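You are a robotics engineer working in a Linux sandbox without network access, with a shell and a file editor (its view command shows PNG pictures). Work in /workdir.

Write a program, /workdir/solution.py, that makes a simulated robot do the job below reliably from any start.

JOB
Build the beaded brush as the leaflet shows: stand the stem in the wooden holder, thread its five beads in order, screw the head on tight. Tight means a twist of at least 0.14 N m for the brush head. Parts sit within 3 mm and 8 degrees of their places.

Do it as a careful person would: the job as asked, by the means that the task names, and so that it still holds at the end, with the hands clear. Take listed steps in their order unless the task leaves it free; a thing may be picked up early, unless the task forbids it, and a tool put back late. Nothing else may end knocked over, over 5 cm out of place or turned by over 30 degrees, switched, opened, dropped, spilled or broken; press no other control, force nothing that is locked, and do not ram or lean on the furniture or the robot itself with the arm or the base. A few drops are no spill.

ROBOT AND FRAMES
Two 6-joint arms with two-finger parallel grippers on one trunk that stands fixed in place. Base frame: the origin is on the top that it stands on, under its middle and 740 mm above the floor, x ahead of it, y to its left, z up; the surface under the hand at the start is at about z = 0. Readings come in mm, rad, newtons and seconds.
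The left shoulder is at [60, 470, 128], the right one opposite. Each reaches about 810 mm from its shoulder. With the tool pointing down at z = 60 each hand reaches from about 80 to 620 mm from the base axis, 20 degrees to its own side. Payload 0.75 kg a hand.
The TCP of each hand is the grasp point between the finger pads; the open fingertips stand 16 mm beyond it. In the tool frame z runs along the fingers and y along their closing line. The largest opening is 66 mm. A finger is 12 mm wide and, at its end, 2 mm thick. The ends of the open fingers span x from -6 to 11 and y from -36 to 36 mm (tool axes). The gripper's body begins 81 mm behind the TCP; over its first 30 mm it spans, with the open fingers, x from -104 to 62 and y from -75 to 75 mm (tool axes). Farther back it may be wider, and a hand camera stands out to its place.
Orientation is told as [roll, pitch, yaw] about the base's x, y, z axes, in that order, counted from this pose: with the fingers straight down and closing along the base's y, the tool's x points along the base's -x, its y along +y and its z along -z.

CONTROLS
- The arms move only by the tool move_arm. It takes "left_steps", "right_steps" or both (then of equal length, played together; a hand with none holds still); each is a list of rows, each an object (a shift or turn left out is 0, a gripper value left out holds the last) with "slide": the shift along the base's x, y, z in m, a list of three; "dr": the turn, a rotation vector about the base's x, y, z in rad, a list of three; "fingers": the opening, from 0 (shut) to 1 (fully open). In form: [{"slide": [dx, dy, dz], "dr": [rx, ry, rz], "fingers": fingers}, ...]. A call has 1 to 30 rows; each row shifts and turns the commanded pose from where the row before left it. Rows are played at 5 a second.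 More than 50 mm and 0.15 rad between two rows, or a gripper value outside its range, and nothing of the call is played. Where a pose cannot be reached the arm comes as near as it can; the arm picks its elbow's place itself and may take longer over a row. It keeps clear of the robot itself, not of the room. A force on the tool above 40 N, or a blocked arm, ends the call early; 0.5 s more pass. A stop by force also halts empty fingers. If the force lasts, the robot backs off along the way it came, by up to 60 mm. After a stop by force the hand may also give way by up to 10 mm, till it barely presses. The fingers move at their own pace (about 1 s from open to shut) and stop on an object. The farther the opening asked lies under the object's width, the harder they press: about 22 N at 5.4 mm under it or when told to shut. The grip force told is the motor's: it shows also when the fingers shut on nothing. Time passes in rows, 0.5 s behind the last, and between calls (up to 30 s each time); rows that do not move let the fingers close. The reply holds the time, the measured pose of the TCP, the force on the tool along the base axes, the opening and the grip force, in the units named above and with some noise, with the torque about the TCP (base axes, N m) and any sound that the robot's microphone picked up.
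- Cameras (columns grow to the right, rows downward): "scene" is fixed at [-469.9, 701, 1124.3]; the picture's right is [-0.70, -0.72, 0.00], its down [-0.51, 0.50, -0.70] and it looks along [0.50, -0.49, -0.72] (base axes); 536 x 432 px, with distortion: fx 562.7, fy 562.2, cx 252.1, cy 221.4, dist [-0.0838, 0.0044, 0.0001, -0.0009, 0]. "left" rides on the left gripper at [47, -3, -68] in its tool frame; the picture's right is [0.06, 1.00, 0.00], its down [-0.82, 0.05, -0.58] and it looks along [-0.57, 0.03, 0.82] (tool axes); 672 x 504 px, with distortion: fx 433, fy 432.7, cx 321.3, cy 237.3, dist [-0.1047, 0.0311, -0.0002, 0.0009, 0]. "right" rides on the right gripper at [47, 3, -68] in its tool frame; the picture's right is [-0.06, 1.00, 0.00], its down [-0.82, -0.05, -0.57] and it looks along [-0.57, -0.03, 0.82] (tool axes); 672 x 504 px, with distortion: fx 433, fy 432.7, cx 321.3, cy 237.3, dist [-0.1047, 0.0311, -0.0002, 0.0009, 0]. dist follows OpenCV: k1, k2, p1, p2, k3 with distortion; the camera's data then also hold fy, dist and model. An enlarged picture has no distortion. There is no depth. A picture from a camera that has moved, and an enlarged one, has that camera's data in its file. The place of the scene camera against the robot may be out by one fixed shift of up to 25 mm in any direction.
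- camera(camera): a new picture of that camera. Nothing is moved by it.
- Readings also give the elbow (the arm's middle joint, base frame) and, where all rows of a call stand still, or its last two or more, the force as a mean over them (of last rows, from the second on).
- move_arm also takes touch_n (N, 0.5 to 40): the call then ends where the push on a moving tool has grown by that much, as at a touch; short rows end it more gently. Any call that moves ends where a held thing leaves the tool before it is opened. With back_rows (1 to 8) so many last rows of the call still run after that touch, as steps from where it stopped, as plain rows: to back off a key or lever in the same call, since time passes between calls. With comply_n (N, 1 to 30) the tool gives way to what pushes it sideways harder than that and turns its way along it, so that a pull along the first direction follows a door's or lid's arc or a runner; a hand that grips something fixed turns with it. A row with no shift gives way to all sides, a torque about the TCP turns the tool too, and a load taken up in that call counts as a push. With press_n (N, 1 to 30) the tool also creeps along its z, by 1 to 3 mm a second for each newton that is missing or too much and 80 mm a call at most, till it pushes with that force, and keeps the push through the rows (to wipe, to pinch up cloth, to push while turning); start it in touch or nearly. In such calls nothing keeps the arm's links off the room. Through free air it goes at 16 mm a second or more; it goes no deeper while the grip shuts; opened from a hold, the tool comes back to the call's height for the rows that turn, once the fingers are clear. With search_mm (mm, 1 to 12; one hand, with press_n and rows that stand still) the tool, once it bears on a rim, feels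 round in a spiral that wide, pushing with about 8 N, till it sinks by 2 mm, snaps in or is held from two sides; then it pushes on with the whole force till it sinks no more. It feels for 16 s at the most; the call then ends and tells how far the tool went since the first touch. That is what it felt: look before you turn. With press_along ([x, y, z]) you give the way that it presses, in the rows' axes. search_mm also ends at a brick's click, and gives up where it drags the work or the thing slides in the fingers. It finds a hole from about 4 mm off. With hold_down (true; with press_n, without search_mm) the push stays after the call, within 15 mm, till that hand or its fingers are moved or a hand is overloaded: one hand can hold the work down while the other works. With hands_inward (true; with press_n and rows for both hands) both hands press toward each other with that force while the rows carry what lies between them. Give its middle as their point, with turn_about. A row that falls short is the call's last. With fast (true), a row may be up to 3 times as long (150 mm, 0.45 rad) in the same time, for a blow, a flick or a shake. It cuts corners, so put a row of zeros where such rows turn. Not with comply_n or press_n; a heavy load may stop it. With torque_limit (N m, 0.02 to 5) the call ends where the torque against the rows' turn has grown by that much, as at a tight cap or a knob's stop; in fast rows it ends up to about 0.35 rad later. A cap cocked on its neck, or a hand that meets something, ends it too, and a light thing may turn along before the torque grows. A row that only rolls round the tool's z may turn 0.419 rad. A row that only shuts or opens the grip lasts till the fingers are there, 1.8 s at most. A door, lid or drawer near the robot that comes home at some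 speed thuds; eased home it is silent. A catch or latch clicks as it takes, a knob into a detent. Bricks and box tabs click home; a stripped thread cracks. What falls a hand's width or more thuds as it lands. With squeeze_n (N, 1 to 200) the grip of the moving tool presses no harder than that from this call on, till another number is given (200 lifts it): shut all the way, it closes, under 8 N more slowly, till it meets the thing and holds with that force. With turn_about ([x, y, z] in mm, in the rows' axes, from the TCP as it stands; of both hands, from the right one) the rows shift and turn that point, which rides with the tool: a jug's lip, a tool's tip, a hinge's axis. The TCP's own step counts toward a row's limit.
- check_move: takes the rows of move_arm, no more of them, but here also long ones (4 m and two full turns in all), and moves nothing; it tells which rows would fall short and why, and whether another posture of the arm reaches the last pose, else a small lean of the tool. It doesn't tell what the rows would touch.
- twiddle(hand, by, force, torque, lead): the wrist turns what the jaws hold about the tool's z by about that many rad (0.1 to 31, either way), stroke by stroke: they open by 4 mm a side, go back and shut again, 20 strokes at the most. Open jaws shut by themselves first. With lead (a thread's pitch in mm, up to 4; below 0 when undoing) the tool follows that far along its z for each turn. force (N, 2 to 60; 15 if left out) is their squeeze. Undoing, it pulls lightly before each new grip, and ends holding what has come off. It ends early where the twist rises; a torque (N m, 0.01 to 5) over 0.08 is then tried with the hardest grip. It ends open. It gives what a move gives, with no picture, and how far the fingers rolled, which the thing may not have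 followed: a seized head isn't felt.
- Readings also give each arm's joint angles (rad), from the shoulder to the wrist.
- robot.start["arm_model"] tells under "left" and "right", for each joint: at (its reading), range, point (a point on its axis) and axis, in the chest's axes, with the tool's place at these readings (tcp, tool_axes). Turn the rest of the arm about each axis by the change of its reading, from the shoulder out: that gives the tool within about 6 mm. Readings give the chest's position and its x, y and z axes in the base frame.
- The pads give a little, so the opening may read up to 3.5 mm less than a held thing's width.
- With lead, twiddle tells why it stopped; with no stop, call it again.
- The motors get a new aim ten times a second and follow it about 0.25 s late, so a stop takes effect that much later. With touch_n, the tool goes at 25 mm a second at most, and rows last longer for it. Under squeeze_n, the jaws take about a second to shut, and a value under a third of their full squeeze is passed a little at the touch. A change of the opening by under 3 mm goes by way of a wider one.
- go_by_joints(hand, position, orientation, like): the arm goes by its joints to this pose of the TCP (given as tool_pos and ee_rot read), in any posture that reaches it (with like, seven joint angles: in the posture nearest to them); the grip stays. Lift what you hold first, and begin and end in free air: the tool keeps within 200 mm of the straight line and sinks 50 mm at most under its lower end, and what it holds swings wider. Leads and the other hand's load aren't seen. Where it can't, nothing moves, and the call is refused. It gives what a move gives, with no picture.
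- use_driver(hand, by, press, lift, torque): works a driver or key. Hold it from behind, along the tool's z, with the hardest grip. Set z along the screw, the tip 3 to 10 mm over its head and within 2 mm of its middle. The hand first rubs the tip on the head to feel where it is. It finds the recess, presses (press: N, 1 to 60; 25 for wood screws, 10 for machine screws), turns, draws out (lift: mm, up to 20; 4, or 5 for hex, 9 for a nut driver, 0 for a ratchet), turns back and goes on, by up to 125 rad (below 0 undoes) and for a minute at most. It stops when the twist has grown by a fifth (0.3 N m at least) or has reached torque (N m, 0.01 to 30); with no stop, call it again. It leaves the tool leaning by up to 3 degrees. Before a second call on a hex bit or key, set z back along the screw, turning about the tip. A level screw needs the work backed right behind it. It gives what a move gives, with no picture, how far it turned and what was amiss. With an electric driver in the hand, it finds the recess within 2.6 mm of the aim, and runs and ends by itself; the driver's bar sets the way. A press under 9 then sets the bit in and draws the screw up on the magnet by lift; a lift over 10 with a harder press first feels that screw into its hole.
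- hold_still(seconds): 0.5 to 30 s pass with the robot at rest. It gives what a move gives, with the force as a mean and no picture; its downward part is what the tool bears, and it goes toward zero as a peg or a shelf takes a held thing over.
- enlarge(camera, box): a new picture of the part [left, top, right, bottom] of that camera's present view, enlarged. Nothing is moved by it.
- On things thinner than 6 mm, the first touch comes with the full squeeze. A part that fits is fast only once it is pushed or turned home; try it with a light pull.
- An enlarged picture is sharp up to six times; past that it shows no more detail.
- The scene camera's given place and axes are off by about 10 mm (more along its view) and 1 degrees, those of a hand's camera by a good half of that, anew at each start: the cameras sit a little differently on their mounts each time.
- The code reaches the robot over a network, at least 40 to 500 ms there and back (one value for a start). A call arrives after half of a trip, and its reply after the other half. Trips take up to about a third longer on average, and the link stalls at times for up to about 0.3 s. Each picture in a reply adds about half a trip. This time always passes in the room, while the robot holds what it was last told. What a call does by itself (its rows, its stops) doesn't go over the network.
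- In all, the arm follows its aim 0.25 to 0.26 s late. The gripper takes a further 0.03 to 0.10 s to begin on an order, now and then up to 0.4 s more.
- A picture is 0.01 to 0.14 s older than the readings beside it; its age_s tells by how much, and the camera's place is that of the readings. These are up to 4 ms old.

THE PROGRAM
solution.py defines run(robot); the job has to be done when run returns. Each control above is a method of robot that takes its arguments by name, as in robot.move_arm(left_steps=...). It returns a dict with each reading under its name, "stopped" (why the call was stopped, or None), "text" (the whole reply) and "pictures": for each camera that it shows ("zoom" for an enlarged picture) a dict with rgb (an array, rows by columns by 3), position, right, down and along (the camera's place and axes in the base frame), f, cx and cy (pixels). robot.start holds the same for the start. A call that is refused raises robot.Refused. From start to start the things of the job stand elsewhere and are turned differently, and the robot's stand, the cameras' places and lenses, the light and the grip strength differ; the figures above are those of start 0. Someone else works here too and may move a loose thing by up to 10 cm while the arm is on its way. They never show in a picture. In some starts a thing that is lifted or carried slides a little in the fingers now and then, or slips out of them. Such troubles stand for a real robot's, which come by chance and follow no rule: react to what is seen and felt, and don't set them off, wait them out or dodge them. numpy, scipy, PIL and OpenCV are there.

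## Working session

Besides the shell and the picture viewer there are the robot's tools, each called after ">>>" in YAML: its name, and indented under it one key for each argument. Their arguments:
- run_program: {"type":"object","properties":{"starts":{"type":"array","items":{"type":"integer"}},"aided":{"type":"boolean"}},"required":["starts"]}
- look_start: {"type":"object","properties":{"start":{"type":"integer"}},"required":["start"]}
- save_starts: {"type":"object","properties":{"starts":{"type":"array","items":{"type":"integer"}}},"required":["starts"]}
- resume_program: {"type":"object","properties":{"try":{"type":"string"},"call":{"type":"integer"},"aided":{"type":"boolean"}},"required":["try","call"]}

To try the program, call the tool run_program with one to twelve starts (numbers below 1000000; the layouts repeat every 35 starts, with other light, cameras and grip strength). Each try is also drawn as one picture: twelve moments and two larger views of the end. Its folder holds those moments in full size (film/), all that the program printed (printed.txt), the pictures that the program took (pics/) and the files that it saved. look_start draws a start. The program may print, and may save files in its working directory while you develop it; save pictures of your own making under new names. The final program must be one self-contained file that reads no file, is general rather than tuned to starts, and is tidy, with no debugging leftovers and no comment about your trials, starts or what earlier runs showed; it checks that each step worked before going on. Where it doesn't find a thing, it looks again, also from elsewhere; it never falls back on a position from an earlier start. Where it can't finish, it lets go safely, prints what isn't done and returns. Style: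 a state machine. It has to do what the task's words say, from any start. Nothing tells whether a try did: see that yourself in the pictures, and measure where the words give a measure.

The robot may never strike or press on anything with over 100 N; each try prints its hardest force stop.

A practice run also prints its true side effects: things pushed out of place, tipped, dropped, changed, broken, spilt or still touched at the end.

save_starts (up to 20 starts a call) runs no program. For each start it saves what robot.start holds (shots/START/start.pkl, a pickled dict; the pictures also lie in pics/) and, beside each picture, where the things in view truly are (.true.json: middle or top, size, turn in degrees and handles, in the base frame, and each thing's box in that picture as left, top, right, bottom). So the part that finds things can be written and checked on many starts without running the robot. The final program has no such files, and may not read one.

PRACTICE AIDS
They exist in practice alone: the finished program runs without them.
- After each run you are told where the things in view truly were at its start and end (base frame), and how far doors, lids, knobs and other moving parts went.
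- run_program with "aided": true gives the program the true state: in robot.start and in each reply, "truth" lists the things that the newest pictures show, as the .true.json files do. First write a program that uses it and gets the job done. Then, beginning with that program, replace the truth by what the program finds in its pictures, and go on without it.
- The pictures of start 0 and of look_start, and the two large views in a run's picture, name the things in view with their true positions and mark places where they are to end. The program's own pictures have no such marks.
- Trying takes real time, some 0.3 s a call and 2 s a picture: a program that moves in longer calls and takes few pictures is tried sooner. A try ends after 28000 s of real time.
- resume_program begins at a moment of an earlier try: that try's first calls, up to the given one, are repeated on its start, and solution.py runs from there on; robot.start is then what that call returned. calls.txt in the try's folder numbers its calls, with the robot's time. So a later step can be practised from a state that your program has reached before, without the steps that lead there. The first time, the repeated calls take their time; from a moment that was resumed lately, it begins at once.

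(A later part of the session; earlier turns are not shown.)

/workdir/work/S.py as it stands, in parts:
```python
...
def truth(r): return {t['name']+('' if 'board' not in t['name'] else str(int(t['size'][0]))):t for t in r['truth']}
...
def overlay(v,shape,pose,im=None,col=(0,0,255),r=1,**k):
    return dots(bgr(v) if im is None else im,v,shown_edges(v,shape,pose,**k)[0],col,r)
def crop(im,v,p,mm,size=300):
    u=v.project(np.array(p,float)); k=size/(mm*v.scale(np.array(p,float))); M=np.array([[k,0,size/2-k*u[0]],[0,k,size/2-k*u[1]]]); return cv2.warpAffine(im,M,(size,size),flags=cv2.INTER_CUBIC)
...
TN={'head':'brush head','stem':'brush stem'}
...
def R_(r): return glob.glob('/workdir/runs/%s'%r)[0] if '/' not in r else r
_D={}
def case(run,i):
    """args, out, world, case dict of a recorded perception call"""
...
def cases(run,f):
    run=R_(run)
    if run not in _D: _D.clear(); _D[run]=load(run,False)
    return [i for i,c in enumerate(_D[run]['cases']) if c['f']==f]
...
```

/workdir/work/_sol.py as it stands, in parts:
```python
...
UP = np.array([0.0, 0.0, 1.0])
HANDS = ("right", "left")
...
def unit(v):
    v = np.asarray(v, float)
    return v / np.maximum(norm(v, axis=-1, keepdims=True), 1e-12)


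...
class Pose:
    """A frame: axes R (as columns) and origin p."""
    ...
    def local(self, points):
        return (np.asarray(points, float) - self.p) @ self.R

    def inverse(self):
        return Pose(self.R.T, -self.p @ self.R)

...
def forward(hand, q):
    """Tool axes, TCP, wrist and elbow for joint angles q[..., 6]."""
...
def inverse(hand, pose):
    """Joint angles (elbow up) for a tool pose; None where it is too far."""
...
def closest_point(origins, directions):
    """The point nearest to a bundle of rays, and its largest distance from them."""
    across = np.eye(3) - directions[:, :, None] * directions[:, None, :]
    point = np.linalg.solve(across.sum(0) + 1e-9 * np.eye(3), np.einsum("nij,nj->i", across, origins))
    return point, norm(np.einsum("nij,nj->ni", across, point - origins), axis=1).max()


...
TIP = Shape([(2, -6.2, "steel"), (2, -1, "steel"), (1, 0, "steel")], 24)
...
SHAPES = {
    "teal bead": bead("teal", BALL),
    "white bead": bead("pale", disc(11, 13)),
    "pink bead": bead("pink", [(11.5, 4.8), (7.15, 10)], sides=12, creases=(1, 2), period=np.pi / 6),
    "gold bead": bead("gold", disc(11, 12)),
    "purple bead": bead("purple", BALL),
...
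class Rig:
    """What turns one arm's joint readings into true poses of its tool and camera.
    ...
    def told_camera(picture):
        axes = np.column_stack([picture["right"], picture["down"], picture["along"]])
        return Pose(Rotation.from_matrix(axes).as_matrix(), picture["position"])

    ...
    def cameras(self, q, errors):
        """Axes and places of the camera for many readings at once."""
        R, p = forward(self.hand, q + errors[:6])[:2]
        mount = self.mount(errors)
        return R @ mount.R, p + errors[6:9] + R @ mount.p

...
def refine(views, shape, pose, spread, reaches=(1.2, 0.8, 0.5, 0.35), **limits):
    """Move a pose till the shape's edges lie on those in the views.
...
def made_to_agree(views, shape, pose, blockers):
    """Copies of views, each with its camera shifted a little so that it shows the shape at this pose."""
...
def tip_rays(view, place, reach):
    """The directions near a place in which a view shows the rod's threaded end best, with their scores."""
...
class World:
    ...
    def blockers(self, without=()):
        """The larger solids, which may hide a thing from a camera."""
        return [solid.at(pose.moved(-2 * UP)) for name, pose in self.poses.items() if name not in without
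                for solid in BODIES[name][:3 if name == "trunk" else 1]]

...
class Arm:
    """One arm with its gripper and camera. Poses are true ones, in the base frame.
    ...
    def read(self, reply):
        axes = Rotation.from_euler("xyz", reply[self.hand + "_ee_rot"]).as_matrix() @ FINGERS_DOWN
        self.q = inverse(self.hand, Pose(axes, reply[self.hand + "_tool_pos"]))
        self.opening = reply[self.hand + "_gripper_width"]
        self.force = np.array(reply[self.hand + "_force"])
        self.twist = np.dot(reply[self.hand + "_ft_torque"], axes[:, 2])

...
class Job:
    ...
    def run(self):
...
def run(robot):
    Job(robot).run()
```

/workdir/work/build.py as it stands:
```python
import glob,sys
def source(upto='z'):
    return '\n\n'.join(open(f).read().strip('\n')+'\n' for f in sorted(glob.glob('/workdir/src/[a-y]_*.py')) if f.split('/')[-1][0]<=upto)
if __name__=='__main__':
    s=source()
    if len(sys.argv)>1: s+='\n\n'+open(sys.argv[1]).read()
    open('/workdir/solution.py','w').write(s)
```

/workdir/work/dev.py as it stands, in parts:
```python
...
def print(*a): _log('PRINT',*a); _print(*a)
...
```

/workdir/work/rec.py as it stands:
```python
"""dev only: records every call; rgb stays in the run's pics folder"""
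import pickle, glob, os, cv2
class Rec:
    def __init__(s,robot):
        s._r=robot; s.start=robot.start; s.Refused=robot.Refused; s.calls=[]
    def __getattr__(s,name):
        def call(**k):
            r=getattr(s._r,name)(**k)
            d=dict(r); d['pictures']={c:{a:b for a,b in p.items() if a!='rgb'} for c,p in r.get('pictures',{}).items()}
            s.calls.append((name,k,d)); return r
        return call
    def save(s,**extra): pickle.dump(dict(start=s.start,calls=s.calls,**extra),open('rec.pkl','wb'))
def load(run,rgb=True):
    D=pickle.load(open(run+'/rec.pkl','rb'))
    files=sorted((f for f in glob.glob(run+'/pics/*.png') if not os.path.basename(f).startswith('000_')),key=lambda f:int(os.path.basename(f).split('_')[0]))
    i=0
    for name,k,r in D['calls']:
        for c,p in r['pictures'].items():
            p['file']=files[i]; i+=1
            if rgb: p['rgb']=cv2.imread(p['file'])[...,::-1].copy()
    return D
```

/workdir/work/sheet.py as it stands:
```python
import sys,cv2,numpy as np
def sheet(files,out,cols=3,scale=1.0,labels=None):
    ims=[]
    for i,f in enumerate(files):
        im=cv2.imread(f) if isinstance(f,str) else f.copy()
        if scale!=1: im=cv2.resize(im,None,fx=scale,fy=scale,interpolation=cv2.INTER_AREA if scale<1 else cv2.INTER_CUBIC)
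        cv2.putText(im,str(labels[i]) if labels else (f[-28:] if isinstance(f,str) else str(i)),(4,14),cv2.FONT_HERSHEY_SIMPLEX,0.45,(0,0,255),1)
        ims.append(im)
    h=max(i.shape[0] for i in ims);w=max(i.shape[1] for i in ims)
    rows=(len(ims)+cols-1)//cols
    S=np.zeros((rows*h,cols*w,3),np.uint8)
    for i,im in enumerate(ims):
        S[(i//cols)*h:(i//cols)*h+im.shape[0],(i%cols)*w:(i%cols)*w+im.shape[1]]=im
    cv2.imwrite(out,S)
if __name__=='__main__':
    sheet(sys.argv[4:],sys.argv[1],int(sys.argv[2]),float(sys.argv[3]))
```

View /workdir/work/o.png

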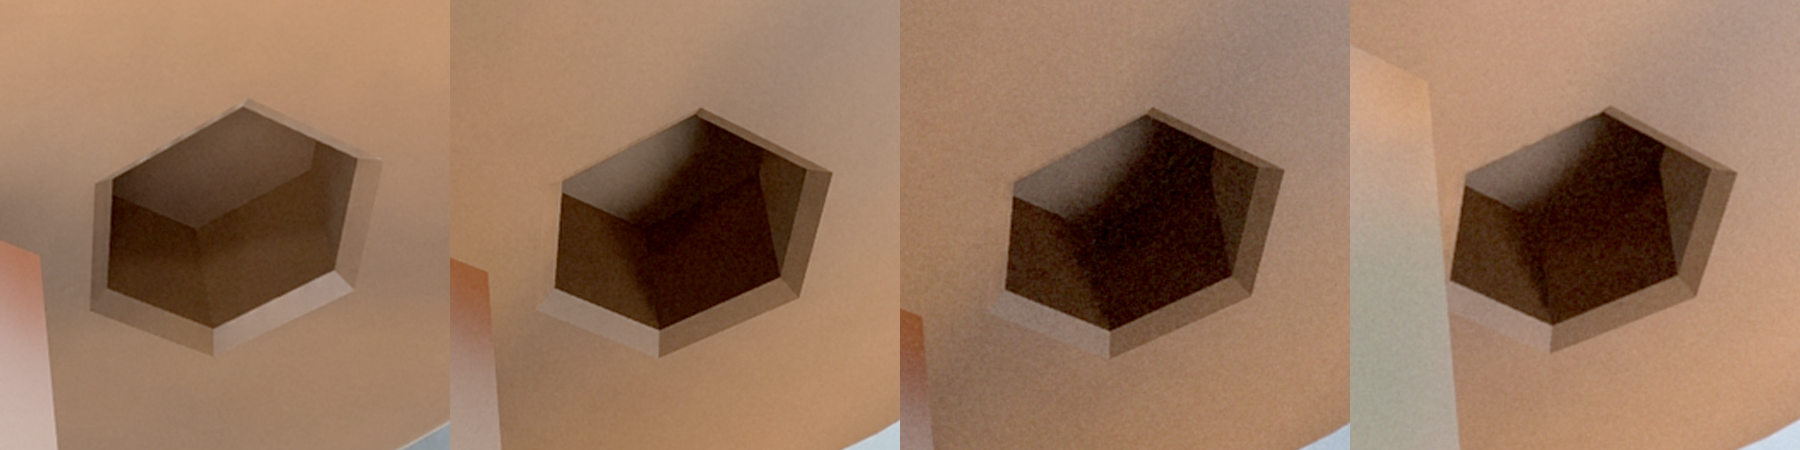

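```bash
cd /workdir/work; export OMP_NUM_THREADS=1 OPENBLAS_NUM_THREADS=1; sed -n 1,112p ../runs/026_start48/log.txt | grep -v "^[A-Z]* \[" | grep -v grips | cut -c1-130; python3 t41.py '026_start48' | tail -8
```

```text
    take_stock #0 missing []
FIND_HOLDER [stem left] call 38 t 7
    recognise #1 holder [228.1 -48.8   7.6] tilt 0 yaw 91 edges 0.53
MAKE_ROOM [stem right] call 50 t 8
    recognise #2 stem [ 227.5 -253.5   21. ] tilt 1 yaw 63 edges 0.45
    truth [225.0, -255.0, 68.0] tilt 0 yaw -56.0 open 66.0 twist -0.04
    sharpen #4 stem d[-1.  -0.8 -2.5] tilt 1 edges 0.57
    truth [225.0, -255.0, 68.0] tilt 0 yaw -56.0 open 38.9 twist 0.04
    find_load #5 d[ 0.8  0.1 -1.1] turn [ 0.9 -0.8  1.9] share 0.53
    find_load #6 d[0.  0.  0.9] turn [ 0.2 -2.3 -0.2] share 0.48
    sharpen #7 holder d[-0.7 -2.3 -5.5] tilt 0 edges 0.63
    find_load #8 d[-0. -0. -0.] turn [ 0.  0. -0.] share 0.46
    lower True 18:0.7/-0 14:0.6/3 8:1.1/4 7:0.9/5 2:1.1/1 1:0.7/3 -0:0.4/4 -2:0.3/4 -2:0.3/3 -5:0.7/5 -6:0.7/4 -9:0.6/5 -9:0.5/5 -
    find_load #9 d[ 0.2 -0.  -0.1] turn [ 0.2  0.8 -0.1] share 0.44
    truth [227.0, -51.0, 73.0] tilt 3 yaw 30.0 open 16.8 twist -0.16
    sharpen #10 stem d[2.4 1.  0.8] tilt 0 edges 0.58
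    truth [230.0, -50.0, 72.0] tilt 0 yaw 30.0 open 38.9 twist -0.01
    recognise #11 teal bead [ 242.3 -160.9    4.8] tilt 0 yaw -172 edges 0.64
    truth [242.0, -162.0, 9.0] tilt 0 yaw 176.0 open 65.8 twist -0.06
    sharpen #13 teal bead d[-0.8 -1.8 -5. ] tilt 0 edges 0.61
    truth [242.0, -162.0, 9.0] tilt 0 yaw 176.0 open 38.9 twist 0.01
    find_load #14 d[ 1.7  0.  -0.6] turn [-0.1 -0.8  0.2] share 0.62
    find_load #15 d[ 0.1  0.  -0. ] turn [-0.5  0.3  0.1] share 0.64
    find_tip #16 d[ 4.4  0.3 -6.6]
    find_load #17 d[ 0.  0. -0.] turn [ 0.3  0.  -0. ] share 0.63
    lower False 12:1.8/0 5:0.5/-0 5:0.9/-1 6:1.4/-1 5:0.8/-2 4:1.0/5 2:0.4/6 2:1.2/8 2:1.2/12
    find_load #18 d[ 0. -0.  0.] turn [-0.2 -0.1 -0.2] share 0.64
PRINT teal bead: it did not go in
    truth [236.0, -50.0, 142.0] tilt 1 yaw -26.0 open 19.4 twist 0.02
    find_load #19 d[ 0.  0. -0.] turn [ 0.1  0.2 -0.1] share 0.63
    find_load #20 d[ 0.3  0.  -0.3] turn [ 0.7 -0.5 -0.4] share 0.61
    find_tip #21 d[-3.9 -2.2 -0.1]
    find_load #22 d[-0.  -0.   0.1] turn [-0.1  0.1  0.1] share 0.61
    lower False 19:0.4/-4 16:0.7/4 9:0.7/4 6:0.3/4 5:0.7/1 2:0.6/2 1:1.1/8 0:1.2/12
    find_load #23 d[-0. -0. -0.] turn [-0.  0. -0.] share 0.58
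PRINT teal bead: it did not go in
    truth [225.0, -50.0, 142.0] tilt 0 yaw 153.0 open 19.4 twist -0.02
    find_load #24 d[-0.  0. -0.] turn [ 0.3  0.1 -0.2] share 0.59
    find_load #25 d[-0.2  0.   0.4] turn [-0.7  0.1  0.2] share 0.60
    find_tip #26 d[0.6 2.3 1.4]
    find_load #27 d[-0.1  0.   0.2] turn [-0.  -0.2  0.3] share 0.60
    lower True 17:0.4/-3 13:1.0/4 8:0.7/4 5:0.5/4 3:0.4/4 2:0.1/5 -0:0.5/5 -3:0.6/5 -5:0.4/4 -7:1.0/5 -10:0.7/-1 -15:1.0/4 -23:0.5
    find_load #28 d[ 0.3 -0.  -0.3] turn [ 91.7   1.5 138.5] share 0.58
    truth [232.0, -51.0, 56.0] tilt 1 yaw 93.0 open 19.4 twist -0.05
    sharpen #29 teal bead d[-1.1  0.9  1. ] tilt 0 edges 0.68
    truth [230.0, -50.0, 55.0] tilt 0 yaw 93.0 open 39.6 twist 0.03
    recognise #30 white bead [ 68.8 159.2   3.6] tilt 0 yaw 125 edges 0.39
    truth [68.0, 159.0, 7.0] tilt 0 yaw -134.0 open 66.0 twist -0.02
    sharpen #32 white bead d[-6.9 -0.1 -7. ] tilt 0 edges 0.48
    truth [68.0, 159.0, 7.0] tilt 0 yaw -134.0 open 39.6 twist -0.06
    find_load #33 d[ 1.9  0.1 -3. ] turn [-0.5 -1.   0.4] share 0.58
    find_load #34 d[ 0.2  0.  -0. ] turn [0.1 0.6 0.1] share 0.61
    find_tip #35 d[ 0.6  0.5 -0.6]
    find_load #36 d[-0. -0. -0.] turn [0.1 0.  0.3] share 0.62
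    lower False 11:1.0/1 7:0.8/3 6:0.5/1 6:0.4/-3 6:0.6/-2 5:0.4/-1 3:0.3/5 1:1.1/5 1:1.4/6 1:1.7/12
    find_load #37 d[ 0.   0.  -0.1] turn [-0.2 -0.3  0.3] share 0.58
PRINT white bead: it did not go in
    truth [232.0, -48.0, 140.0] tilt 1 yaw 146.0 open 20.4 twist -0.03
    find_load #38 d[-0.  -0.   0.1] turn [0.2 0.3 0. ] share 0.59
    find_load #39 d[ 0.   0.  -0.2] turn [-0.  -1.  -0.2] share 0.66
    find_tip #40 d[ 0.3  0.6 -0.7]
    find_load #41 d[ 0.  0. -0.] turn [0.2 0.  0. ] share 0.67
    lower False 12:0.2/2 6:0.8/1 6:0.8/2 6:0.5/1 6:0.4/-1 6:1.2/-2 5:0.9/-0 3:0.6/-2 2:1.9/6 2:1.7/8 2:1.8/14
    find_load #42 d[-0. -0.  0.] turn [ 0.  -0.   0.2] share 0.66
PRINT white bead: it did not go in
    truth [232.0, -45.0, 140.0] tilt 1 yaw 176.0 open 20.4 twist 0.01
    find_load #43 d[-0. -0. -0.] turn [0. 0. 0.] share 0.66
    find_load #44 d[ 0.1 -0.  -0.1] turn [-0.2  0.2 -0.2] share 0.68
    find_tip #45 d[-0.7  0.2 -0.1]
    find_load #46 d[0. 0. 0.] turn [ 0.1 -0.  -0. ] share 0.68
    lower False 18:0.2/3 13:0.4/5 8:0.9/4 4:0.9/4 2:0.8/4 -1:0.7/5 -3:1.9/-0 -4:0.6/3 -6:0.8/5 -8:1.0/1 -10:0.7/4 -17:0.8/4 -24:0.
    find_load #47 d[ 0.4 -0.3  0.4] turn [ 12.6 -44.8  59.4] share 0.57
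head 0.3 0.5 1 mean [ 0.78  1.23 -0.64] std [0. 0. 0.] max [0.78 1.23 0.64]
0.38  1.4 0.9 -2.3 026_start48 40 white bead right 1
0.39  2.0 0.7 -2.6 026_start48 45 white bead right 1
0.39  0.8 1.2 -0.6 026_start48 81 head right 1
0.40  1.9 0.6 -1.6 026_start48 54 pink bead right 1
0.45  3.7 2.5 -0.6 026_start48 7 stem right 4
0.58  1.5 1.6 -1.0 026_start48 21 teal bead right 2
0.58  3.4 0.7 -2.4 026_start48 16 teal bead right 1
```

```bash
cd /workdir/work; export OMP_NUM_THREADS=1 OPENBLAS_NUM_THREADS=1; grep -n "STOP stopped in row 1 (left" -B9 -A8 ../runs/026_start47/log.txt | cut -c1-260; python3 - <<'E'
from S import *
D=load(R_('026_start47'),False)
for i in range(385,400):
    n,k,r=D['calls'][i]
    print(i,n,{a:(len(b),b[0]) if 'steps' in a and len(b)<3 else len(b) if 'steps' in a else b for a,b in k.items()} if 'fingers' in str(k) else '',r.get('left_tool_pos'),r.get('left_force'),r.get('left_gripper_width'),r.get('stopped'))
E
```

```text
117-INSPECT [gold bead left] call 366 t 29
118-    recognise #48 gold bead [ 85.7 261.3   4.9] tilt 0 yaw -127 edges 0.67
119-    truth [85.0, 260.0, 6.0] tilt 0 yaw 127.0 open 66.0 twist 0.03
120-PLAN [gold bead left] call 376 t 30
121-    grips #49 191 left slant 0.40 open 40
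122-APPROACH [gold bead left] call 380 t 31
123-    sharpen #50 gold bead d[-1.4 -0.7 -1.7] tilt 0 edges 0.70
124-    truth [85.0, 260.0, 6.0] tilt 0 yaw 127.0 open 40.6 twist -0.04
125-GRASP [gold bead left] call 390 t 31
126:    STOP stopped in row 1 (left hand): the force on the tool passed its limit at 46 N (the readings are from after the 
127-CARRY [gold bead left] call 394 t 31
128-    find_load #51 d[-0.5  0.2 -1.4] turn [ 0.5 -0.4 -0. ] share 0.62
129-    find_load #52 d[ 0.3 -0.  -0.2] turn [ 0.6  0.2 -0.2] share 0.60
130-ALIGN [gold bead left] call 398 t 31
131-    find_tip #53 d[-0.1 -0.4  0.5]
132-INSERT [gold bead left] call 402 t 31
133-    find_load #54 d[-0.1  0.   0.1] turn [-0.3 -0.   0.3] share 0.58
134-    lower True 5:1.0/3 3:0.8/3 2:0.3/3 -2:1.0/2 3:0.9/-5 1:0.8/-4 -0:1.1/5 -5:0.6/4 -5:1.0/5 -7:0.6/2 -8:0.5/4 -9:1.4/4 -13:0.9/4 -21:1.4/4 -22:0.3/4 -29:0.5/1 -33:0.3/-2 -33:0.8/5 -36:0.4/5
385 move_arm  [90.0, 262.9, 22.7] [1.6, 0.4, 6.4] 39.9 None
386 move_arm  [89.1, 264.0, 20.3] [2.0, -0.8, 6.1] 39.9 None
387 move_arm  [87.5, 262.9, 17.9] [2.6, -0.7, 6.0] 39.9 None
388 move_arm  [86.8, 262.3, 15.4] [2.6, 2.0, 9.9] 40.3 None
389 move_arm  [86.9, 262.1, 15.4] [6.8, 5.3, 20.2] 40.6 None
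390 move_arm {'left_steps': (2, {'fingers': 0.0})} [85.8, 262.3, 15.3] [-0.8, -3.8, -1.3] 28.7 stopped in row 1 (left hand): the force on the tool passed its limit at 46 N (the readings are from after the stop); the commanded pose is now the measured one
391 move_arm {'left_steps': (2, {'fingers': 0.0})} [85.9, 263.2, 15.5] [0.9, -0.2, 0.5] 20.5 None
392 move_arm  [84.7, 266.2, 30.2] [0.6, 0.7, -9.3] 20.5 None
393 move_arm  [86.5, 264.6, 50.8] [0.1, -2.3, -8.5] 20.5 None
394 enlarge  None None None None
395 check_move  None None None None
396 move_arm  [154.6, -100.0, 170.0] [-2.9, 18.0, -6.1] 20.5 None
397 enlarge  None None None None
398 move_arm  [151.9, -103.1, 170.1] [3.2, -21.3, 4.2] 20.5 None
399 enlarge  None None None None
```

```bash
cd /workdir/work; export OMP_NUM_THREADS=1 OPENBLAS_NUM_THREADS=1; cat > t60.py <<'E'
# per-view observations of known things -> camera-frame measurements; saved for model studies
from S import *
import S, multiprocessing as mp
def one(run):
    f='cache/obs_%s.pkl'%run.split('/')[-1]
    if os.path.exists(f): return
    try: cases(run,'x')
    except Exception: return
    D=S._D[run]; obs=[]
    if not D['cases']: return
    TT=[truth(r) for n,k,r in D['calls'][-150:] if r['pictures'] and 'truth' in r]
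    st=np.round(np.mean([t['brush stem']['centre'] for t in TT if 'brush stem' in t],0)[:2],-1)
    for i,c in enumerate(D['cases']):
        if c['out'] is None or c['f'] not in('recognise','sharpen','find_tip'): continue
        a,out,W,_=case(run,i)
        if c['f']=='find_tip':
            for v in a[0]:
                rays=tip_rays(v,out,1.5)
                if rays: obs.append(dict(i=i,kind='tip',name='tip',hand=v.rig.hand,q=v.q,xy=(lambda d:d[:2]/d[2])(rays[0][0]@v.camera.R),P=np.r_[st,134.],est=out,call=v.truth and c['call']))
        else:
            name,views=(a[1],a[2]) if c['f']=='recognise' else (a[0],a[1])
            for v in views:
                T=v.truth.get(TN.get(name,name))
                if name=='holder': P=np.r_[st,12.]
                elif T is None or name=='stem' or name=='head': continue
                else: P=np.array(T['centre'],float)
                vv=made_to_agree([v],SHAPES[name],out,W.blockers([name]))
                p,s=refine(vv,SHAPES[name],out,[2,2,2,.01,.01,.01],blockers=W.blockers([name]))
                d=vv[0].camera.local(p.p)
                if s>.4: obs.append(dict(i=i,kind=c['f'],name=name,hand=v.rig.hand,q=v.q,xy=d[:2]/d[2],depth=d[2],P=P,est=out.p))
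    rigs={h:D['cases'][-1]['rigs'][h] for h in HANDS}
    mounts={h:Rig(h,D['start']).told_mount for h in HANDS}
    pickle.dump((obs,rigs,{h:(m.R,m.p) for h,m in mounts.items()}),open(f,'wb'))
if __name__=='__main__':
    with mp.Pool(2) as p: p.map(one,sorted(glob.glob('/workdir/runs/02[3-9]_*')),chunksize=1)
E
time python3 t60.py; cat > t61.py <<'E'
from S import *
def rig_of(h,rigs,mounts):
    r=Rig.__new__(Rig); r.hand=h; r.told_mount=Pose(*mounts[h]); r.errors,r.fingertips,r.gains=rigs[h]; return r
def resid(r,O,e,dq=None):
    q=np.array([o['q'] for o in O]); P=np.array([o['P'] for o in O]); xy=np.array([o['xy'] for o in O])
    R,p=r.cameras(q if dq is None else q+dq(q),e); l=np.einsum('nji,nj->ni',R,P-p)
    return l[:,:2]-xy*l[:,2:]
if __name__=='__main__':
  for f in sorted(glob.glob('cache/obs_*.pkl')):
    obs,rigs,mounts=pickle.load(open(f,'rb'))
    for h in HANDS:
        O=[o for o in obs if o['hand']==h]
        if len(O)<14: continue
        r=rig_of(h,rigs,mounts); rms=lambda x:np.sqrt((x**2).mean())
        sh=least_squares(lambda x:resid(r,O,r.errors+np.r_[np.zeros(6),x,0,np.zeros(3)]).ravel(),np.zeros(2))
        x=least_squares(lambda e:np.r_[resid(r,O,e).ravel()/.5,e/Rig.SPREAD],r.errors,x_scale=Rig.SPREAD).x
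        print(f[10:-4],h[0],len(O),'cal %.2f refit %.2f'%(rms(sh.fun),rms(resid(r,O,x))),'used',np.degrees(r.errors[:6]).round(1),'refit',np.degrees(x[:6]).round(1),x[6:9].round(0),np.degrees(x[9:]).round(1))
E
python3 t61.py
```

```text
023_start0 r 42 cal 1.86 refit 0.48 used [ 0.9 -0.3  0.6 -2.1 -1.2  1.8] refit [ 0.4 -0.4  0.  -2.3 -0.6  1.5] [-5.  3.  1.] [0.2 0.1 0.2]
023_start0 l 15 cal 0.96 refit 0.31 used [ 0.1  0.1 -0.  -0.7  1.2 -1.3] refit [ 0.3 -0.   0.3 -0.6  0.7 -1.3] [3. 0. 3.] [ 0.  -0.4  0.1]
023_start1 r 25 cal 0.94 refit 0.31 used [ 0.4 -0.8  0.4 -0.7 -1.8  0.7] refit [ 0.1  0.  -0.2 -1.  -1.8  0.9] [-8.  1.  1.] [0.3 0.4 0.1]
023_start1 l 30 cal 0.96 refit 0.41 used [-0.8 -0.5  0.3  2.5  0.1  1. ] refit [-1.1 -0.6  0.5  2.5  0.3  0.5] [ 0. -2.  3.] [0.4 0.1 0. ]
023_start23 r 36 cal 1.02 refit 0.33 used [-0.5 -0.1 -0.2  2.3  0.9 -1.9] refit [-0.6  0.2 -0.1  2.1  0.7 -1.7] [ 2. -1.  3.] [-0.4 -0.6 -0. ]
023_start23 l 21 cal 1.22 refit 0.16 used [-0.6 -0.2  0.   1.9  0.9 -2.8] refit [-0.4 -0.2  0.5  1.6  0.4 -2.5] [3. 0. 2.] [ 0.  -0.   0.1]
023_start33 r 20 cal 0.76 refit 0.21 used [-0.6  0.1 -0.1  1.3  0.8 -2.4] refit [-0.4  0.3 -0.1  1.4  0.8 -2.3] [ 2. -0.  3.] [-0.  -0.4 -0.1]
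023_start33 l 30 cal 0.92 refit 0.33 used [ 0.7  0.2 -0.  -2.1 -0.4  2. ] refit [ 0.5  0.1 -0.1 -2.1 -0.6  1.6] [-3. -2.  3.] [-0.4  0.3 -0.1]
024_start11 l 50 cal 1.01 refit 0.45 used [-1.3 -0.4 -0.8  3.   2.1  1.2] refit [-0.9 -0.3 -0.4  2.8  1.8  1.1] [4. 2. 0.] [ 0.  -0.2 -0.1]
024_start19 r 16 cal 1.62 refit 0.31 used [ 0.5  0.4  0.6 -0.8 -3.1  0.2] refit [ 0.5  0.2  0.2 -0.8 -2.5  0.3] [-5. -0. -0.] [-0.6 -0.1 -0.1]
024_start19 l 38 cal 1.09 refit 0.29 used [ 0.  -0.   0.  -1.6 -0.4  0. ] refit [ 0.4  0.1 -0.1 -1.5 -0.4  0.2] [-2. -2.  3.] [-0.  -0.7  0. ]
024_start27 r 26 cal 0.55 refit 0.34 used [-0.3 -0.3  0.2  0.7  1.2 -0.8] refit [-0.5 -0.1  0.   0.7  1.3 -1.3] [ 3. -1.  2.] [ 0.  -0.1  0. ]
024_start27 l 26 cal 1.12 refit 0.29 used [ 0.   0.3 -0.4 -0.   1.5 -0.2] refit [-0.1 -0.2 -0.3 -0.2  1.4 -0.3] [ 1. -2. -1.] [-0.1  0.1 -0. ]
024_start28 r 29 cal 2.38 refit 0.30 used [ 0.7 -0.1  1.3 -3.3  1.3  1.7] refit [ 1.   0.3  0.  -3.6  2.4  1.5] [8. 4. 1.] [-0.3 -0.2  0. ]
024_start28 l 27 cal 1.03 refit 0.34 used [ 0.7 -0.2  0.4 -0.8  0.4 -1.1] refit [ 0.4  0.2  0.1 -0.9  0.4 -1.1] [ 2. -1.  3.] [-0.3 -0.2 -0.1]
024_start30 r 43 cal 1.34 refit 0.32 used [-1.3 -0.2  0.2  4.5 -0.9 -0.2] refit [-1.3 -0.   0.2  4.3 -1.1 -0.2] [-2. -3.  3.] [0.2 0.1 0.1]
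024_start33 r 20 cal 0.92 refit 0.22 used [-0.6  0.1  0.   1.3  0.8 -2.3] refit [-0.5  0.2 -0.2  1.4  0.9 -2.3] [ 2. -0.  2.] [-0.1 -0.3 -0. ]
024_start33 l 30 cal 1.21 refit 0.33 used [ 0.9  0.2  0.  -2.2 -0.5  2.1] refit [ 0.5  0.1 -0.1 -2.1 -0.7  1.7] [-3. -2.  3.] [-0.3  0.4 -0.1]
025_start33 r 22 cal 0.94 refit 0.18 used [-0.6  0.1  0.   1.3  0.8 -2.4] refit [-0.4  0.2 -0.3  1.3  0.9 -2.1] [ 1. -1.  2.] [ 0.1 -0.3 -0. ]
025_start33 l 35 cal 0.95 refit 0.33 used [ 0.8  0.   0.3 -2.1 -0.6  2.1] refit [ 0.6  0.1 -0.1 -2.1 -0.6  1.8] [-3. -2.  3.] [-0.4  0.5 -0.1]
025_start38 r 37 cal 1.08 refit 0.24 used [-0.2  0.2  0.   1.7 -0.1 -5.4] refit [-0.5  0.1 -0.2  1.9  0.  -5.3] [-0. -2.  1.] [ 0.   0.2 -0.1]
025_start38 l 15 cal 2.57 refit 0.35 used [ 1.2  0.6 -1.  -4.9  1.7  1.4] refit [ 1.5  0.1  0.2 -4.8  0.6  1.2] [ 3. -4.  2.] [ 0.5 -0.5  0. ]
025_start40 r 19 cal 0.67 refit 0.17 used [-0.   0.2 -0.2 -0.7 -0.4  0.6] refit [ 0.2  0.2 -0.  -0.6 -0.5  0.5] [-2.  0.  2.] [ 0.3 -0.5  0. ]
025_start40 l 35 cal 1.69 refit 0.37 used [ 1.6  0.1 -0.9 -3.3 -1.9 -2. ] refit [ 1.1 -0.3  0.2 -3.5 -2.9 -1.7] [-11.  -3.   1.] [-0.4  0.3 -0. ]
025_start41 r 22 cal 1.73 refit 0.25 used [ 1.6  0.4  0.6 -3.8 -1.3 -5.2] refit [ 1.1  0.4  0.4 -3.6 -1.1 -4.9] [-1.  3.  2.] [-0.8 -0.1 -0.2]
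025_start41 l 30 cal 1.26 refit 0.40 used [ 0.2 -0.1 -0.4 -1.9  2.8  1.8] refit [ 0.4 -0.2  0.6 -1.8  1.6  1.8] [ 6. -3.  4.] [-0.1 -0.3 -0.2]
025_start42 r 14 cal 0.84 refit 0.25 used [ 1.6  0.9 -1.6 -3.1 -0.4 -0.1] refit [ 1.   0.9 -0.9 -3.  -0.8  0.2] [-5.  2.  1.] [-0.1 -0.  -0.1]
025_start42 l 44 cal 1.62 refit 0.53 used [ 0.6 -0.2 -0.2 -3.   1.7  3.1] refit [ 0.9 -0.1 -0.1 -3.2  1.4  2.9] [ 1. -3.  2.] [ 0.3 -0.5 -0. ]
025_start43 r 36 cal 1.07 refit 0.47 used [ 0.8 -0.1  0.2 -1.5 -2.4 -1.6] refit [ 0.3  0.5 -0.1 -1.2 -2.2 -1.4] [-6.  1.  1.] [-0.6 -0.3 -0.2]
025_start43 l 18 cal 1.20 refit 0.25 used [-1.2  0.2  0.4  2.5 -0.  -0.6] refit [-0.7 -0.2  0.3  2.3  0.2 -0.2] [2. 1. 1.] [-0.1 -0.2  0. ]
026_start45 r 43 cal 0.76 refit 0.34 used [-0.6 -0.2  0.2  1.2  0.9  1.3] refit [-0.4 -0.2 -0.   1.1  1.1  1. ] [ 3. -1.  0.] [ 0.5 -0.3  0.2]
026_start47 r 36 cal 1.15 refit 0.31 used [ 0.3 -0.1  0.7 -1.5 -0.6  3.9] refit [ 0.2  0.9 -0.2 -1.2 -0.1  4.3] [-1.  1.  4.] [-0.3 -0.3 -0. ]
026_start47 l 20 cal 0.81 refit 0.24 used [-1.1 -0.2  0.7  3.5 -0.2 -2.6] refit [-1.1 -0.1  0.3  3.4 -0.2 -2.6] [0. 2. 4.] [ 0.  -0.2  0.1]
026_start48 r 39 cal 2.26 refit 0.65 used [ 1.6  1.7 -1.3 -2.9 -0.5 -0.2] refit [ 1.   0.7 -0.1 -2.7 -0.9 -0.1] [-2.  3.  2.] [-0.   1.  -0.3]
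026_start48 l 21 cal 1.97 refit 0.49 used [-0.6 -0.   0.   2.  -0.  -2. ] refit [-0.4  0.   0.2  1.7 -0.4 -1.8] [1. 2. 3.] [0. 0. 0.]
026_start49 r 29 cal 1.93 refit 0.36 used [-0.4  0.1 -0.1  2.  -0.3 -0.5] refit [-0.6 -0.   0.3  1.9 -1.1 -0.4] [-2. -2.  2.] [-0.1  0.1 -0.2]
026_start49 l 23 cal 0.72 refit 0.24 used [-0.5 -0.6  1.   1.6 -0.6  2.9] refit [-0.4 -0.   0.4  1.7 -0.4  2.6] [2. 2. 3.] [ 0.   0.2 -0.1]
026_start50 r 22 cal 0.42 refit 0.20 used [ 0.1 -0.4  0.9  1.  -0.9 -1. ] refit [-0.2  0.   0.1  1.1 -0.5 -1. ] [ 1. -1.  2.] [ 0.5 -0.3  0. ]
026_start50 l 36 cal 1.26 refit 0.39 used [-0.8 -0.4  0.4  1.4  1.7 -1.8] refit [-0.1 -0.   0.3  1.1  1.3 -1.5] [7. 2. 2.] [ 0.1 -0.1  0.1]
real	0m25.148s
user	0m43.073s
sys	0m1.680s
```

```bash
cd /workdir/work; export OMP_NUM_THREADS=1 OPENBLAS_NUM_THREADS=1; cat > t62.py <<'E'
from t61 import *
def tri(r,O,e):
    R,p=r.cameras(np.array([o['q'] for o in O]),e); d=unit(np.einsum('nij,nj->ni',R,np.array([np.r_[o['xy'],1] for o in O])))
    t,m=closest_point(p,d); return t,R,p,d
for f in sorted(glob.glob('cache/obs_*.pkl')):
    obs,rigs,mounts=pickle.load(open(f,'rb'))
    for h in HANDS:
        O=[o for o in obs if o['hand']==h]
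        if len(O)<14: continue
        r=rig_of(h,rigs,mounts)
        x=least_squares(lambda e:np.r_[resid(r,O,e).ravel()/.5,e/Rig.SPREAD],r.errors,x_scale=Rig.SPREAD).x
        out=[];out2=[]
        for i in sorted({o['i'] for o in O if o['kind']=='tip'}):
            V=[o for o in O if o['i']==i]
            if len(V)<2: continue
            t,R,p,d=tri(r,V,x); t0,R0,p0,d0=tri(r,V,r.errors)
            out.append((t-V[0]['P'])@d.mean(0)); out2.append(norm(t0-p0[1])-norm(t-p[1]))
        if out: print(f[10:-4],h[0],'depth err with refit',np.round(out,1),' used-refit',np.round(out2,1))
E
python3 t62.py
```

```text
023_start0 r depth err with refit [-2.  -1.7 -1.7 -0.8]  used-refit [0.1 0.2 1.  0.2]
023_start0 l depth err with refit [-0.9 -1.1]  used-refit [0.  0.1]
023_start1 r depth err with refit [ 0.1 -0.5  0.6]  used-refit [ 0.6 -0.5 -0.8]
023_start1 l depth err with refit [-1.4 -0.6 -0.4]  used-refit [0.6 0.4 0.3]
023_start23 r depth err with refit [-0.9  0.3 -0.8 -0.  -0.2]  used-refit [-0.1 -0.  -0.1  0.6  0.5]
023_start23 l depth err with refit [-1.6 -0.6]  used-refit [-0.3 -0.6]
023_start33 r depth err with refit [-0.9 -0.9]  used-refit [-0.2 -0.2]
023_start33 l depth err with refit [-0.   0.8 -0.2]  used-refit [-0.2 -0.3 -0.2]
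024_start11 l depth err with refit [-0.9 -1.2 -2.3 -1.8 -3.  -2. ]  used-refit [-0.3  0.3  0.   0.  -0.1  0.2]
024_start19 r depth err with refit [-0.2 -1.6]  used-refit [0.6 0.8]
024_start19 l depth err with refit [-1.5 -1.5 -2.  -1.7 -1.2]  used-refit [-0.2 -0.1 -0.2 -0.2 -0.1]
024_start27 r depth err with refit [-1.4 -1.6]  used-refit [-0.1 -0. ]
024_start27 l depth err with refit [-1.1 -0.8 -1.2 -0.4]  used-refit [-0.   0.1  0.1 -0.1]
024_start28 r depth err with refit [ 0.7 -0.5 -0.2 -1.5]  used-refit [ 1.  -0.5  2.2  1.3]
024_start28 l depth err with refit [-2.2 -1.4 -1.9]  used-refit [-0.1  0.1  0.1]
024_start30 r depth err with refit [-0.3 -1.2 -1.3 -0.7 -0.6]  used-refit [-0.5 -0.3 -0.6 -0.3 -0.4]
024_start33 r depth err with refit [-0.4 -0.9]  used-refit [-0.2 -0.2]
024_start33 l depth err with refit [-0.9 -0.4 -1.4]  used-refit [-0.5 -0.5 -0.6]
025_start33 r depth err with refit [-1.2 -1.1 -0.1]  used-refit [-0.4 -0.3  0.3]
025_start33 l depth err with refit [-0.7 -0.9 -0.6]  used-refit [-0.3 -0.4 -0.4]
025_start38 r depth err with refit [-0.8 -0.4  0.  -0.2  0.2]  used-refit [ 0.  -0.3 -0.3 -0.3 -0.4]
025_start38 l depth err with refit [-1.6]  used-refit [-0.8]
025_start40 r depth err with refit [-0.6 -0.8]  used-refit [0.2 0.1]
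025_start40 l depth err with refit [-0.7 -1.  -0.7 -0.1]  used-refit [0.4 0.4 0.4 0.5]
025_start41 r depth err with refit [-0.2  0.3 -0.4]  used-refit [0.2 0.1 0.1]
025_start41 l depth err with refit [-1.5 -1.8 -1.4]  used-refit [-1.  -0.8 -0.4]
025_start42 r depth err with refit [-0.8]  used-refit [0.6]
025_start42 l depth err with refit [-1.2 -0.6 -1.6 -1.  -0.7 -1.7]  used-refit [-0.4 -0.4 -0.2 -0.2 -0.3 -0.5]
025_start43 r depth err with refit [-0.6 -0.7 -2.1 -1.9]  used-refit [-0.1 -0.3 -0.2 -0.3]
025_start43 l depth err with refit [-0.5 -0.6]  used-refit [ 0. -0.]
026_start45 r depth err with refit [-0.9 -0.1 -0.3 -0.5 -0.8]  used-refit [-0.2 -0.3 -0.3  0.1 -0.3]
026_start47 r depth err with refit [-0.2 -0.2 -1.3]  used-refit [ 0.6 -0.7 -0.8]
026_start47 l depth err with refit [-1.4 -1.4 -0.7]  used-refit [-0.3 -0.3 -0.3]
026_start48 r depth err with refit [5.8 1.3 0.8 2.1 2.  1.6 1.1 0.1]  used-refit [-1.4 -0.9 -0.3 -0.3  0.8  1.1  1.   1.5]
026_start48 l depth err with refit [ 0.2 -1.6]  used-refit [ 0.2 -0.1]
026_start49 r depth err with refit [-2.2 -1.4 -1. ]  used-refit [-0.5 -0.4 -0.5]
026_start49 l depth err with refit [-0.3 -1.2 -1.8]  used-refit [-0.  -0.3 -0.5]
026_start50 r depth err with refit [-1.2 -1. ]  used-refit [ 0.1 -0.7]
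026_start50 l depth err with refit [-2.3 -2.1 -2.  -2.1]  used-refit [-0.5 -0.1  0.1  0.1]
```

```bash
cd /workdir/work; export OMP_NUM_THREADS=1 OPENBLAS_NUM_THREADS=1; cat > t63.py <<'E'
from t61 import *
from rec import load
def history(run,h):
    f='cache/hist_%s_%s.pkl'%(run,h)
    if not os.path.exists(f):
        D=load(R_(run),False); Q=[]
        for n,k,r in D['calls']:
            if n=='move_arm':
                a=Arm.__new__(Arm); a.hand=h; a.read(r); Q.append(a.q)
        pickle.dump(np.array([q for q in Q if q is not None]),open(f,'wb'))
    return pickle.load(open(f,'rb'))
def states(Q,w=0.004):
    s=np.zeros(6); out=[s]
    for a,b in zip(Q,Q[1:]): s=np.clip(s+(b-a)/w,-1,1); out.append(s)
    return np.array(out)
def gravity(h,q):
    # torque per joint (arbitrary units): hand mass at 110 mm behind the TCP, 15 mm towards the motor; forearm
    def height(q):
        R,p,w,e=forward(h,q); return 1.0*(p+R@np.array([-12,0,-110.]))[...,2]+0.9*w[...,2]+1.3*e[...,2]
    return np.array([(height(q+1e-5*np.eye(6)[j])-height(q))/1e-5 for j in range(6)]).T*9.81e-3
def prep(f,h):
    obs,rigs,mounts=pickle.load(open(f,'rb')); O=[o for o in obs if o['hand']==h]
    if len(O)<25: return None
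    Q=history(f[10:-4],h); St=states(Q); q=np.array([o['q'] for o in O])
    k=[np.argmin(abs(Q-x).sum(1)) for x in q]
    keys=[(o['name'],tuple(o['P'])) for o in O]; names=sorted(set(keys)); idx=np.array([names.index(x) for x in keys])
    return rig_of(h,rigs,mounts),O,q,St[k],gravity(h,q),idx,np.array([n[1] for n in names])
def fit(data,feat,sig):
    r,O,q,St,G,idx,P0=data; xy=np.array([o['xy'] for o in O]); F=feat(St,G); n=F.shape[0]*6
    def res(x):
        dq=(F*x[12:12+n].reshape(-1,1,6)).sum(0); P=P0+x[12+n:].reshape(-1,3)
        R,p=r.cameras(q+dq,x[:12]); l=np.einsum('nji,nj->ni',R,P[idx]-p)
        return np.r_[(l[:,:2]-xy*l[:,2:]).ravel()/.15,x[:12]/Rig.SPREAD,x[12:12+n]/sig,x[12+n:]/.35]
    s=least_squares(res,np.r_[r.errors,np.zeros(n+P0.size)],x_scale=np.r_[Rig.SPREAD,np.full(n,sig),np.full(P0.size,.3)])
    return np.sqrt((s.fun[:2*len(O)]**2).mean())*.15,np.degrees(s.x[12:12+n]),s
if __name__=='__main__':
  feats={'none':lambda S,G:0*S[None],'dir':lambda S,G:S[None],'grav':lambda S,G:G[None],'sgn':lambda S,G:np.tanh(G/.05)[None]}
  A={k:[] for k in feats}
  for f in sorted(glob.glob('cache/obs_*.pkl')):
    for h in HANDS:
        d=prep(f,h)
        if not d: continue
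        o={k:fit(d,v,.005)[:2] for k,v in feats.items()}
        for k in o: A[k].append(np.r_[o[k][0],o[k][1]])
        if '48' in f or '42' in f or 'start0' in f: print(f[10:-4],h[0],*['%s %.2f %s'%(k,v[0],v[1] if k!='none' else '') for k,v in o.items()])
  for k in A: print(k,'mean',np.mean(A[k],0),'std',np.std(A[k],0))
E
time python3 t63.py
```

```text
023_start0 r none 0.14  dir 0.13 [-0.   -0.   -0.01 -0.03 -0.01 -0.  ] grav 0.12 [-0.    0.    0.    0.32  0.19  0.  ] sgn 0.13 [0.   0.01 0.01 0.02 0.03 0.01]
025_start42 l none 0.23  dir 0.22 [ 0.01 -0.01 -0.   -0.02 -0.03  0.1 ] grav 0.18 [-0.    0.03 -0.04  0.59  0.35 -0.05] sgn 0.21 [-0.    0.    0.01  0.08  0.01 -0.3 ]
026_start48 r none 0.33  dir 0.30 [-0.03 -0.04 -0.07 -0.03 -0.07  0.03] grav 0.32 [-0.   -0.02  0.01 -0.26 -0.26 -0.02] sgn 0.29 [ 0.   -0.03  0.01 -0.05 -0.12 -0.32]
none mean [ 0.16  0.    0.   -0.   -0.    0.    0.  ] std [0.05 0.   0.   0.   0.   0.   0.  ]
dir mean [ 0.14  0.   -0.   -0.01 -0.02 -0.    0.06] std [0.04 0.01 0.01 0.01 0.02 0.02 0.14]
grav mean [ 0.14 -0.   -0.    0.02  0.19  0.18 -0.  ] std [0.05 0.   0.02 0.04 0.24 0.17 0.01]
sgn mean [ 0.15 -0.   -0.    0.    0.02  0.02 -0.  ] std [0.04 0.   0.01 0.01 0.05 0.04 0.13]
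real	0m4.846s
user	0m4.559s
sys	0m0.161s
```

```bash
cd /workdir/work; export OMP_NUM_THREADS=1 OPENBLAS_NUM_THREADS=1; cat > t64.py <<'E'
from S import *
import S
ims=[]; run='026_start48'
for i in (16,21,35):
    (views,place,reach),out,W,c=case(run,i); D=S._D[R_(run)]
    for v in views:
        ims.append(crop(overlay(v,TIP,Pose(np.eye(3),out),r=.6),v,out-3*UP,20,300))
        print(i,v.q,v.camera.p,v.truth['brush stem']['centre'],v.truth['brush stem']['tilt'])
    for k in range(c['call']-6,c['call']):
        n,a,r=D['calls'][k]; print('   ',n,r.get('time_s'),r.get('right_tool_pos'),[p.get('age_s') for p in r['pictures'].values()],len(a.get('right_steps',[])))
cv2.imwrite('o.png',np.hstack(ims))
E
python3 t64.py
```

```text
16 [ 1.41  0.15  1.65 -0.55  1.33  1.58] [140.4  -71.43 208.44] [230.0, -50.0, 72.0] 0
16 [ 1.42  0.31  1.4  -0.54  1.4   1.55] [140.59 -20.85 212.38] [230.0, -50.0, 72.0] 0
    move_arm 157.2 [225.3, -84.2, 175.4] [] 1
    enlarge None None [0.116] 0
    move_arm 158.3 [226.6, -85.9, 178.4] [] 1
    enlarge None None [0.106] 0
    move_arm 159.5 [228.4, -35.8, 183.2] [] 3
    enlarge None None [0.116] 0
21 [ 0.98  0.65  0.89  0.56  1.91 -2.04] [319.18 -24.22 196.44] [230.0, -50.0, 72.0] 0
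21 [ 0.92  0.43  1.22  0.52  1.82 -2.16] [316.68 -79.07 206.15] [230.0, -50.0, 72.0] 0
    move_arm 178.1 [241.6, -26.0, 176.3] [] 2
    enlarge None None [0.115] 0
    move_arm 179.0 [239.9, -27.0, 179.8] [] 1
    enlarge None None [0.119] 0
    move_arm 180.5 [235.3, -80.8, 187.2] [] 3
    enlarge None None [0.098] 0
35 [ 1.28  0.11  1.65 -0.33  1.2   1.18] [164.06 -88.35 219.99] [230.0, -50.0, 72.0] 0
35 [ 1.34  0.27  1.44 -0.33  1.29  1.21] [150.68 -37.15 214.74] [230.0, -50.0, 72.0] 0
    move_arm 266.9 [241.1, -83.6, 185.0] [] 2
    enlarge None None [0.101] 0
    move_arm 267.9 [240.3, -82.9, 176.9] [] 1
    enlarge None None [0.091] 0
    move_arm 269.2 [228.4, -32.5, 172.7] [] 3
    enlarge None None [0.114] 0
```

View /workdir/work/o.png

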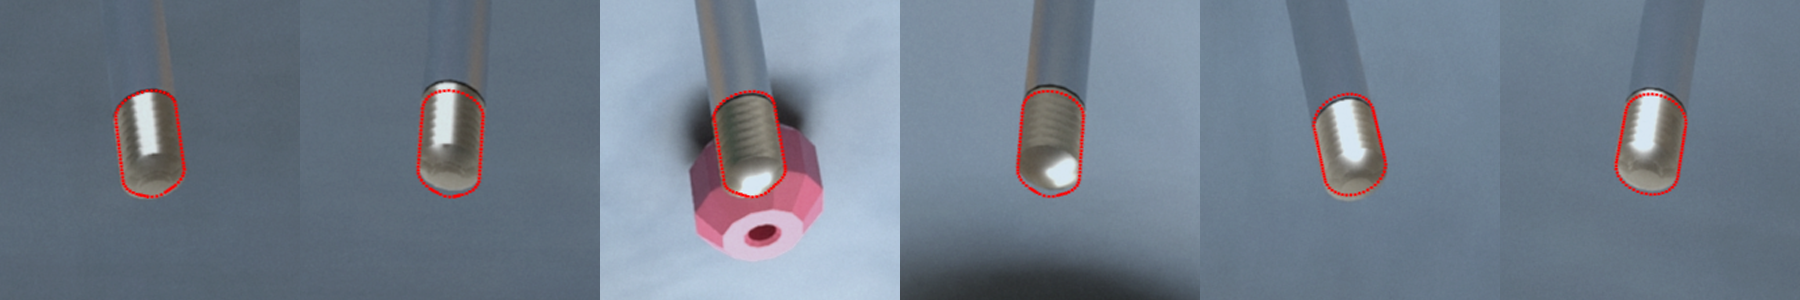

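```bash
cd /workdir/work; export OMP_NUM_THREADS=1 OPENBLAS_NUM_THREADS=1; cat > t65.py <<'E'
from S import *
for run in sys.argv[1:]:
    D=load(R_(run),False); rigs={h:Rig(h,D['start']) for h in HANDS}; d=[]; ages=[]; dt=[]; last=None
    for i,(n,k,r) in enumerate(D['calls']):
        if n=='move_arm':
            if last and D['calls'][i-1][0]=='move_arm': dt.append(r['time_s']-last['time_s']-.2*len(list(k.values())[0]))
            last=r
        elif r['pictures'] and D['calls'][i-1][0]=='move_arm':
            h=k['camera']; p=next(iter(r['pictures'].values())); t=Rig.told_camera(p)@rigs[h].told_mount.inverse()
            d.append(norm(t.p-last[h+'_tool_pos'])); ages.append(p['age_s'])
    print(run,'trip+0.5: %.2f'%np.median(dt),'age %.2f'%np.median(ages),'creep after move',np.percentile(d,[25,50,75,95]))
E
python3 t65.py 026_start48 026_start47 026_start49 026_start50 025_start42 025_start40 024_start28 023_start0 024_start11
```

```text
026_start48 trip+0.5: 0.60 age 0.11 creep after move [0.38 0.54 0.68 0.95]
026_start47 trip+0.5: 0.70 age 0.04 creep after move [0.44 0.77 0.98 1.38]
026_start49 trip+0.5: 0.90 age 0.12 creep after move [0.5  0.73 1.   1.51]
026_start50 trip+0.5: 0.70 age 0.04 creep after move [0.54 0.67 0.97 1.55]
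025_start42 trip+0.5: 0.70 age 0.03 creep after move [0.61 0.84 1.05 1.42]
025_start40 trip+0.5: 0.60 age 0.04 creep after move [0.51 0.68 0.9  1.24]
024_start28 trip+0.5: 0.60 age 0.03 creep after move [0.35 0.49 0.62 0.87]
023_start0 trip+0.5: 0.90 age 0.11 creep after move [0.49 0.71 0.97 1.46]
024_start11 trip+0.5: 0.60 age 0.04 creep after move [0.44 0.67 0.89 1.37]
```

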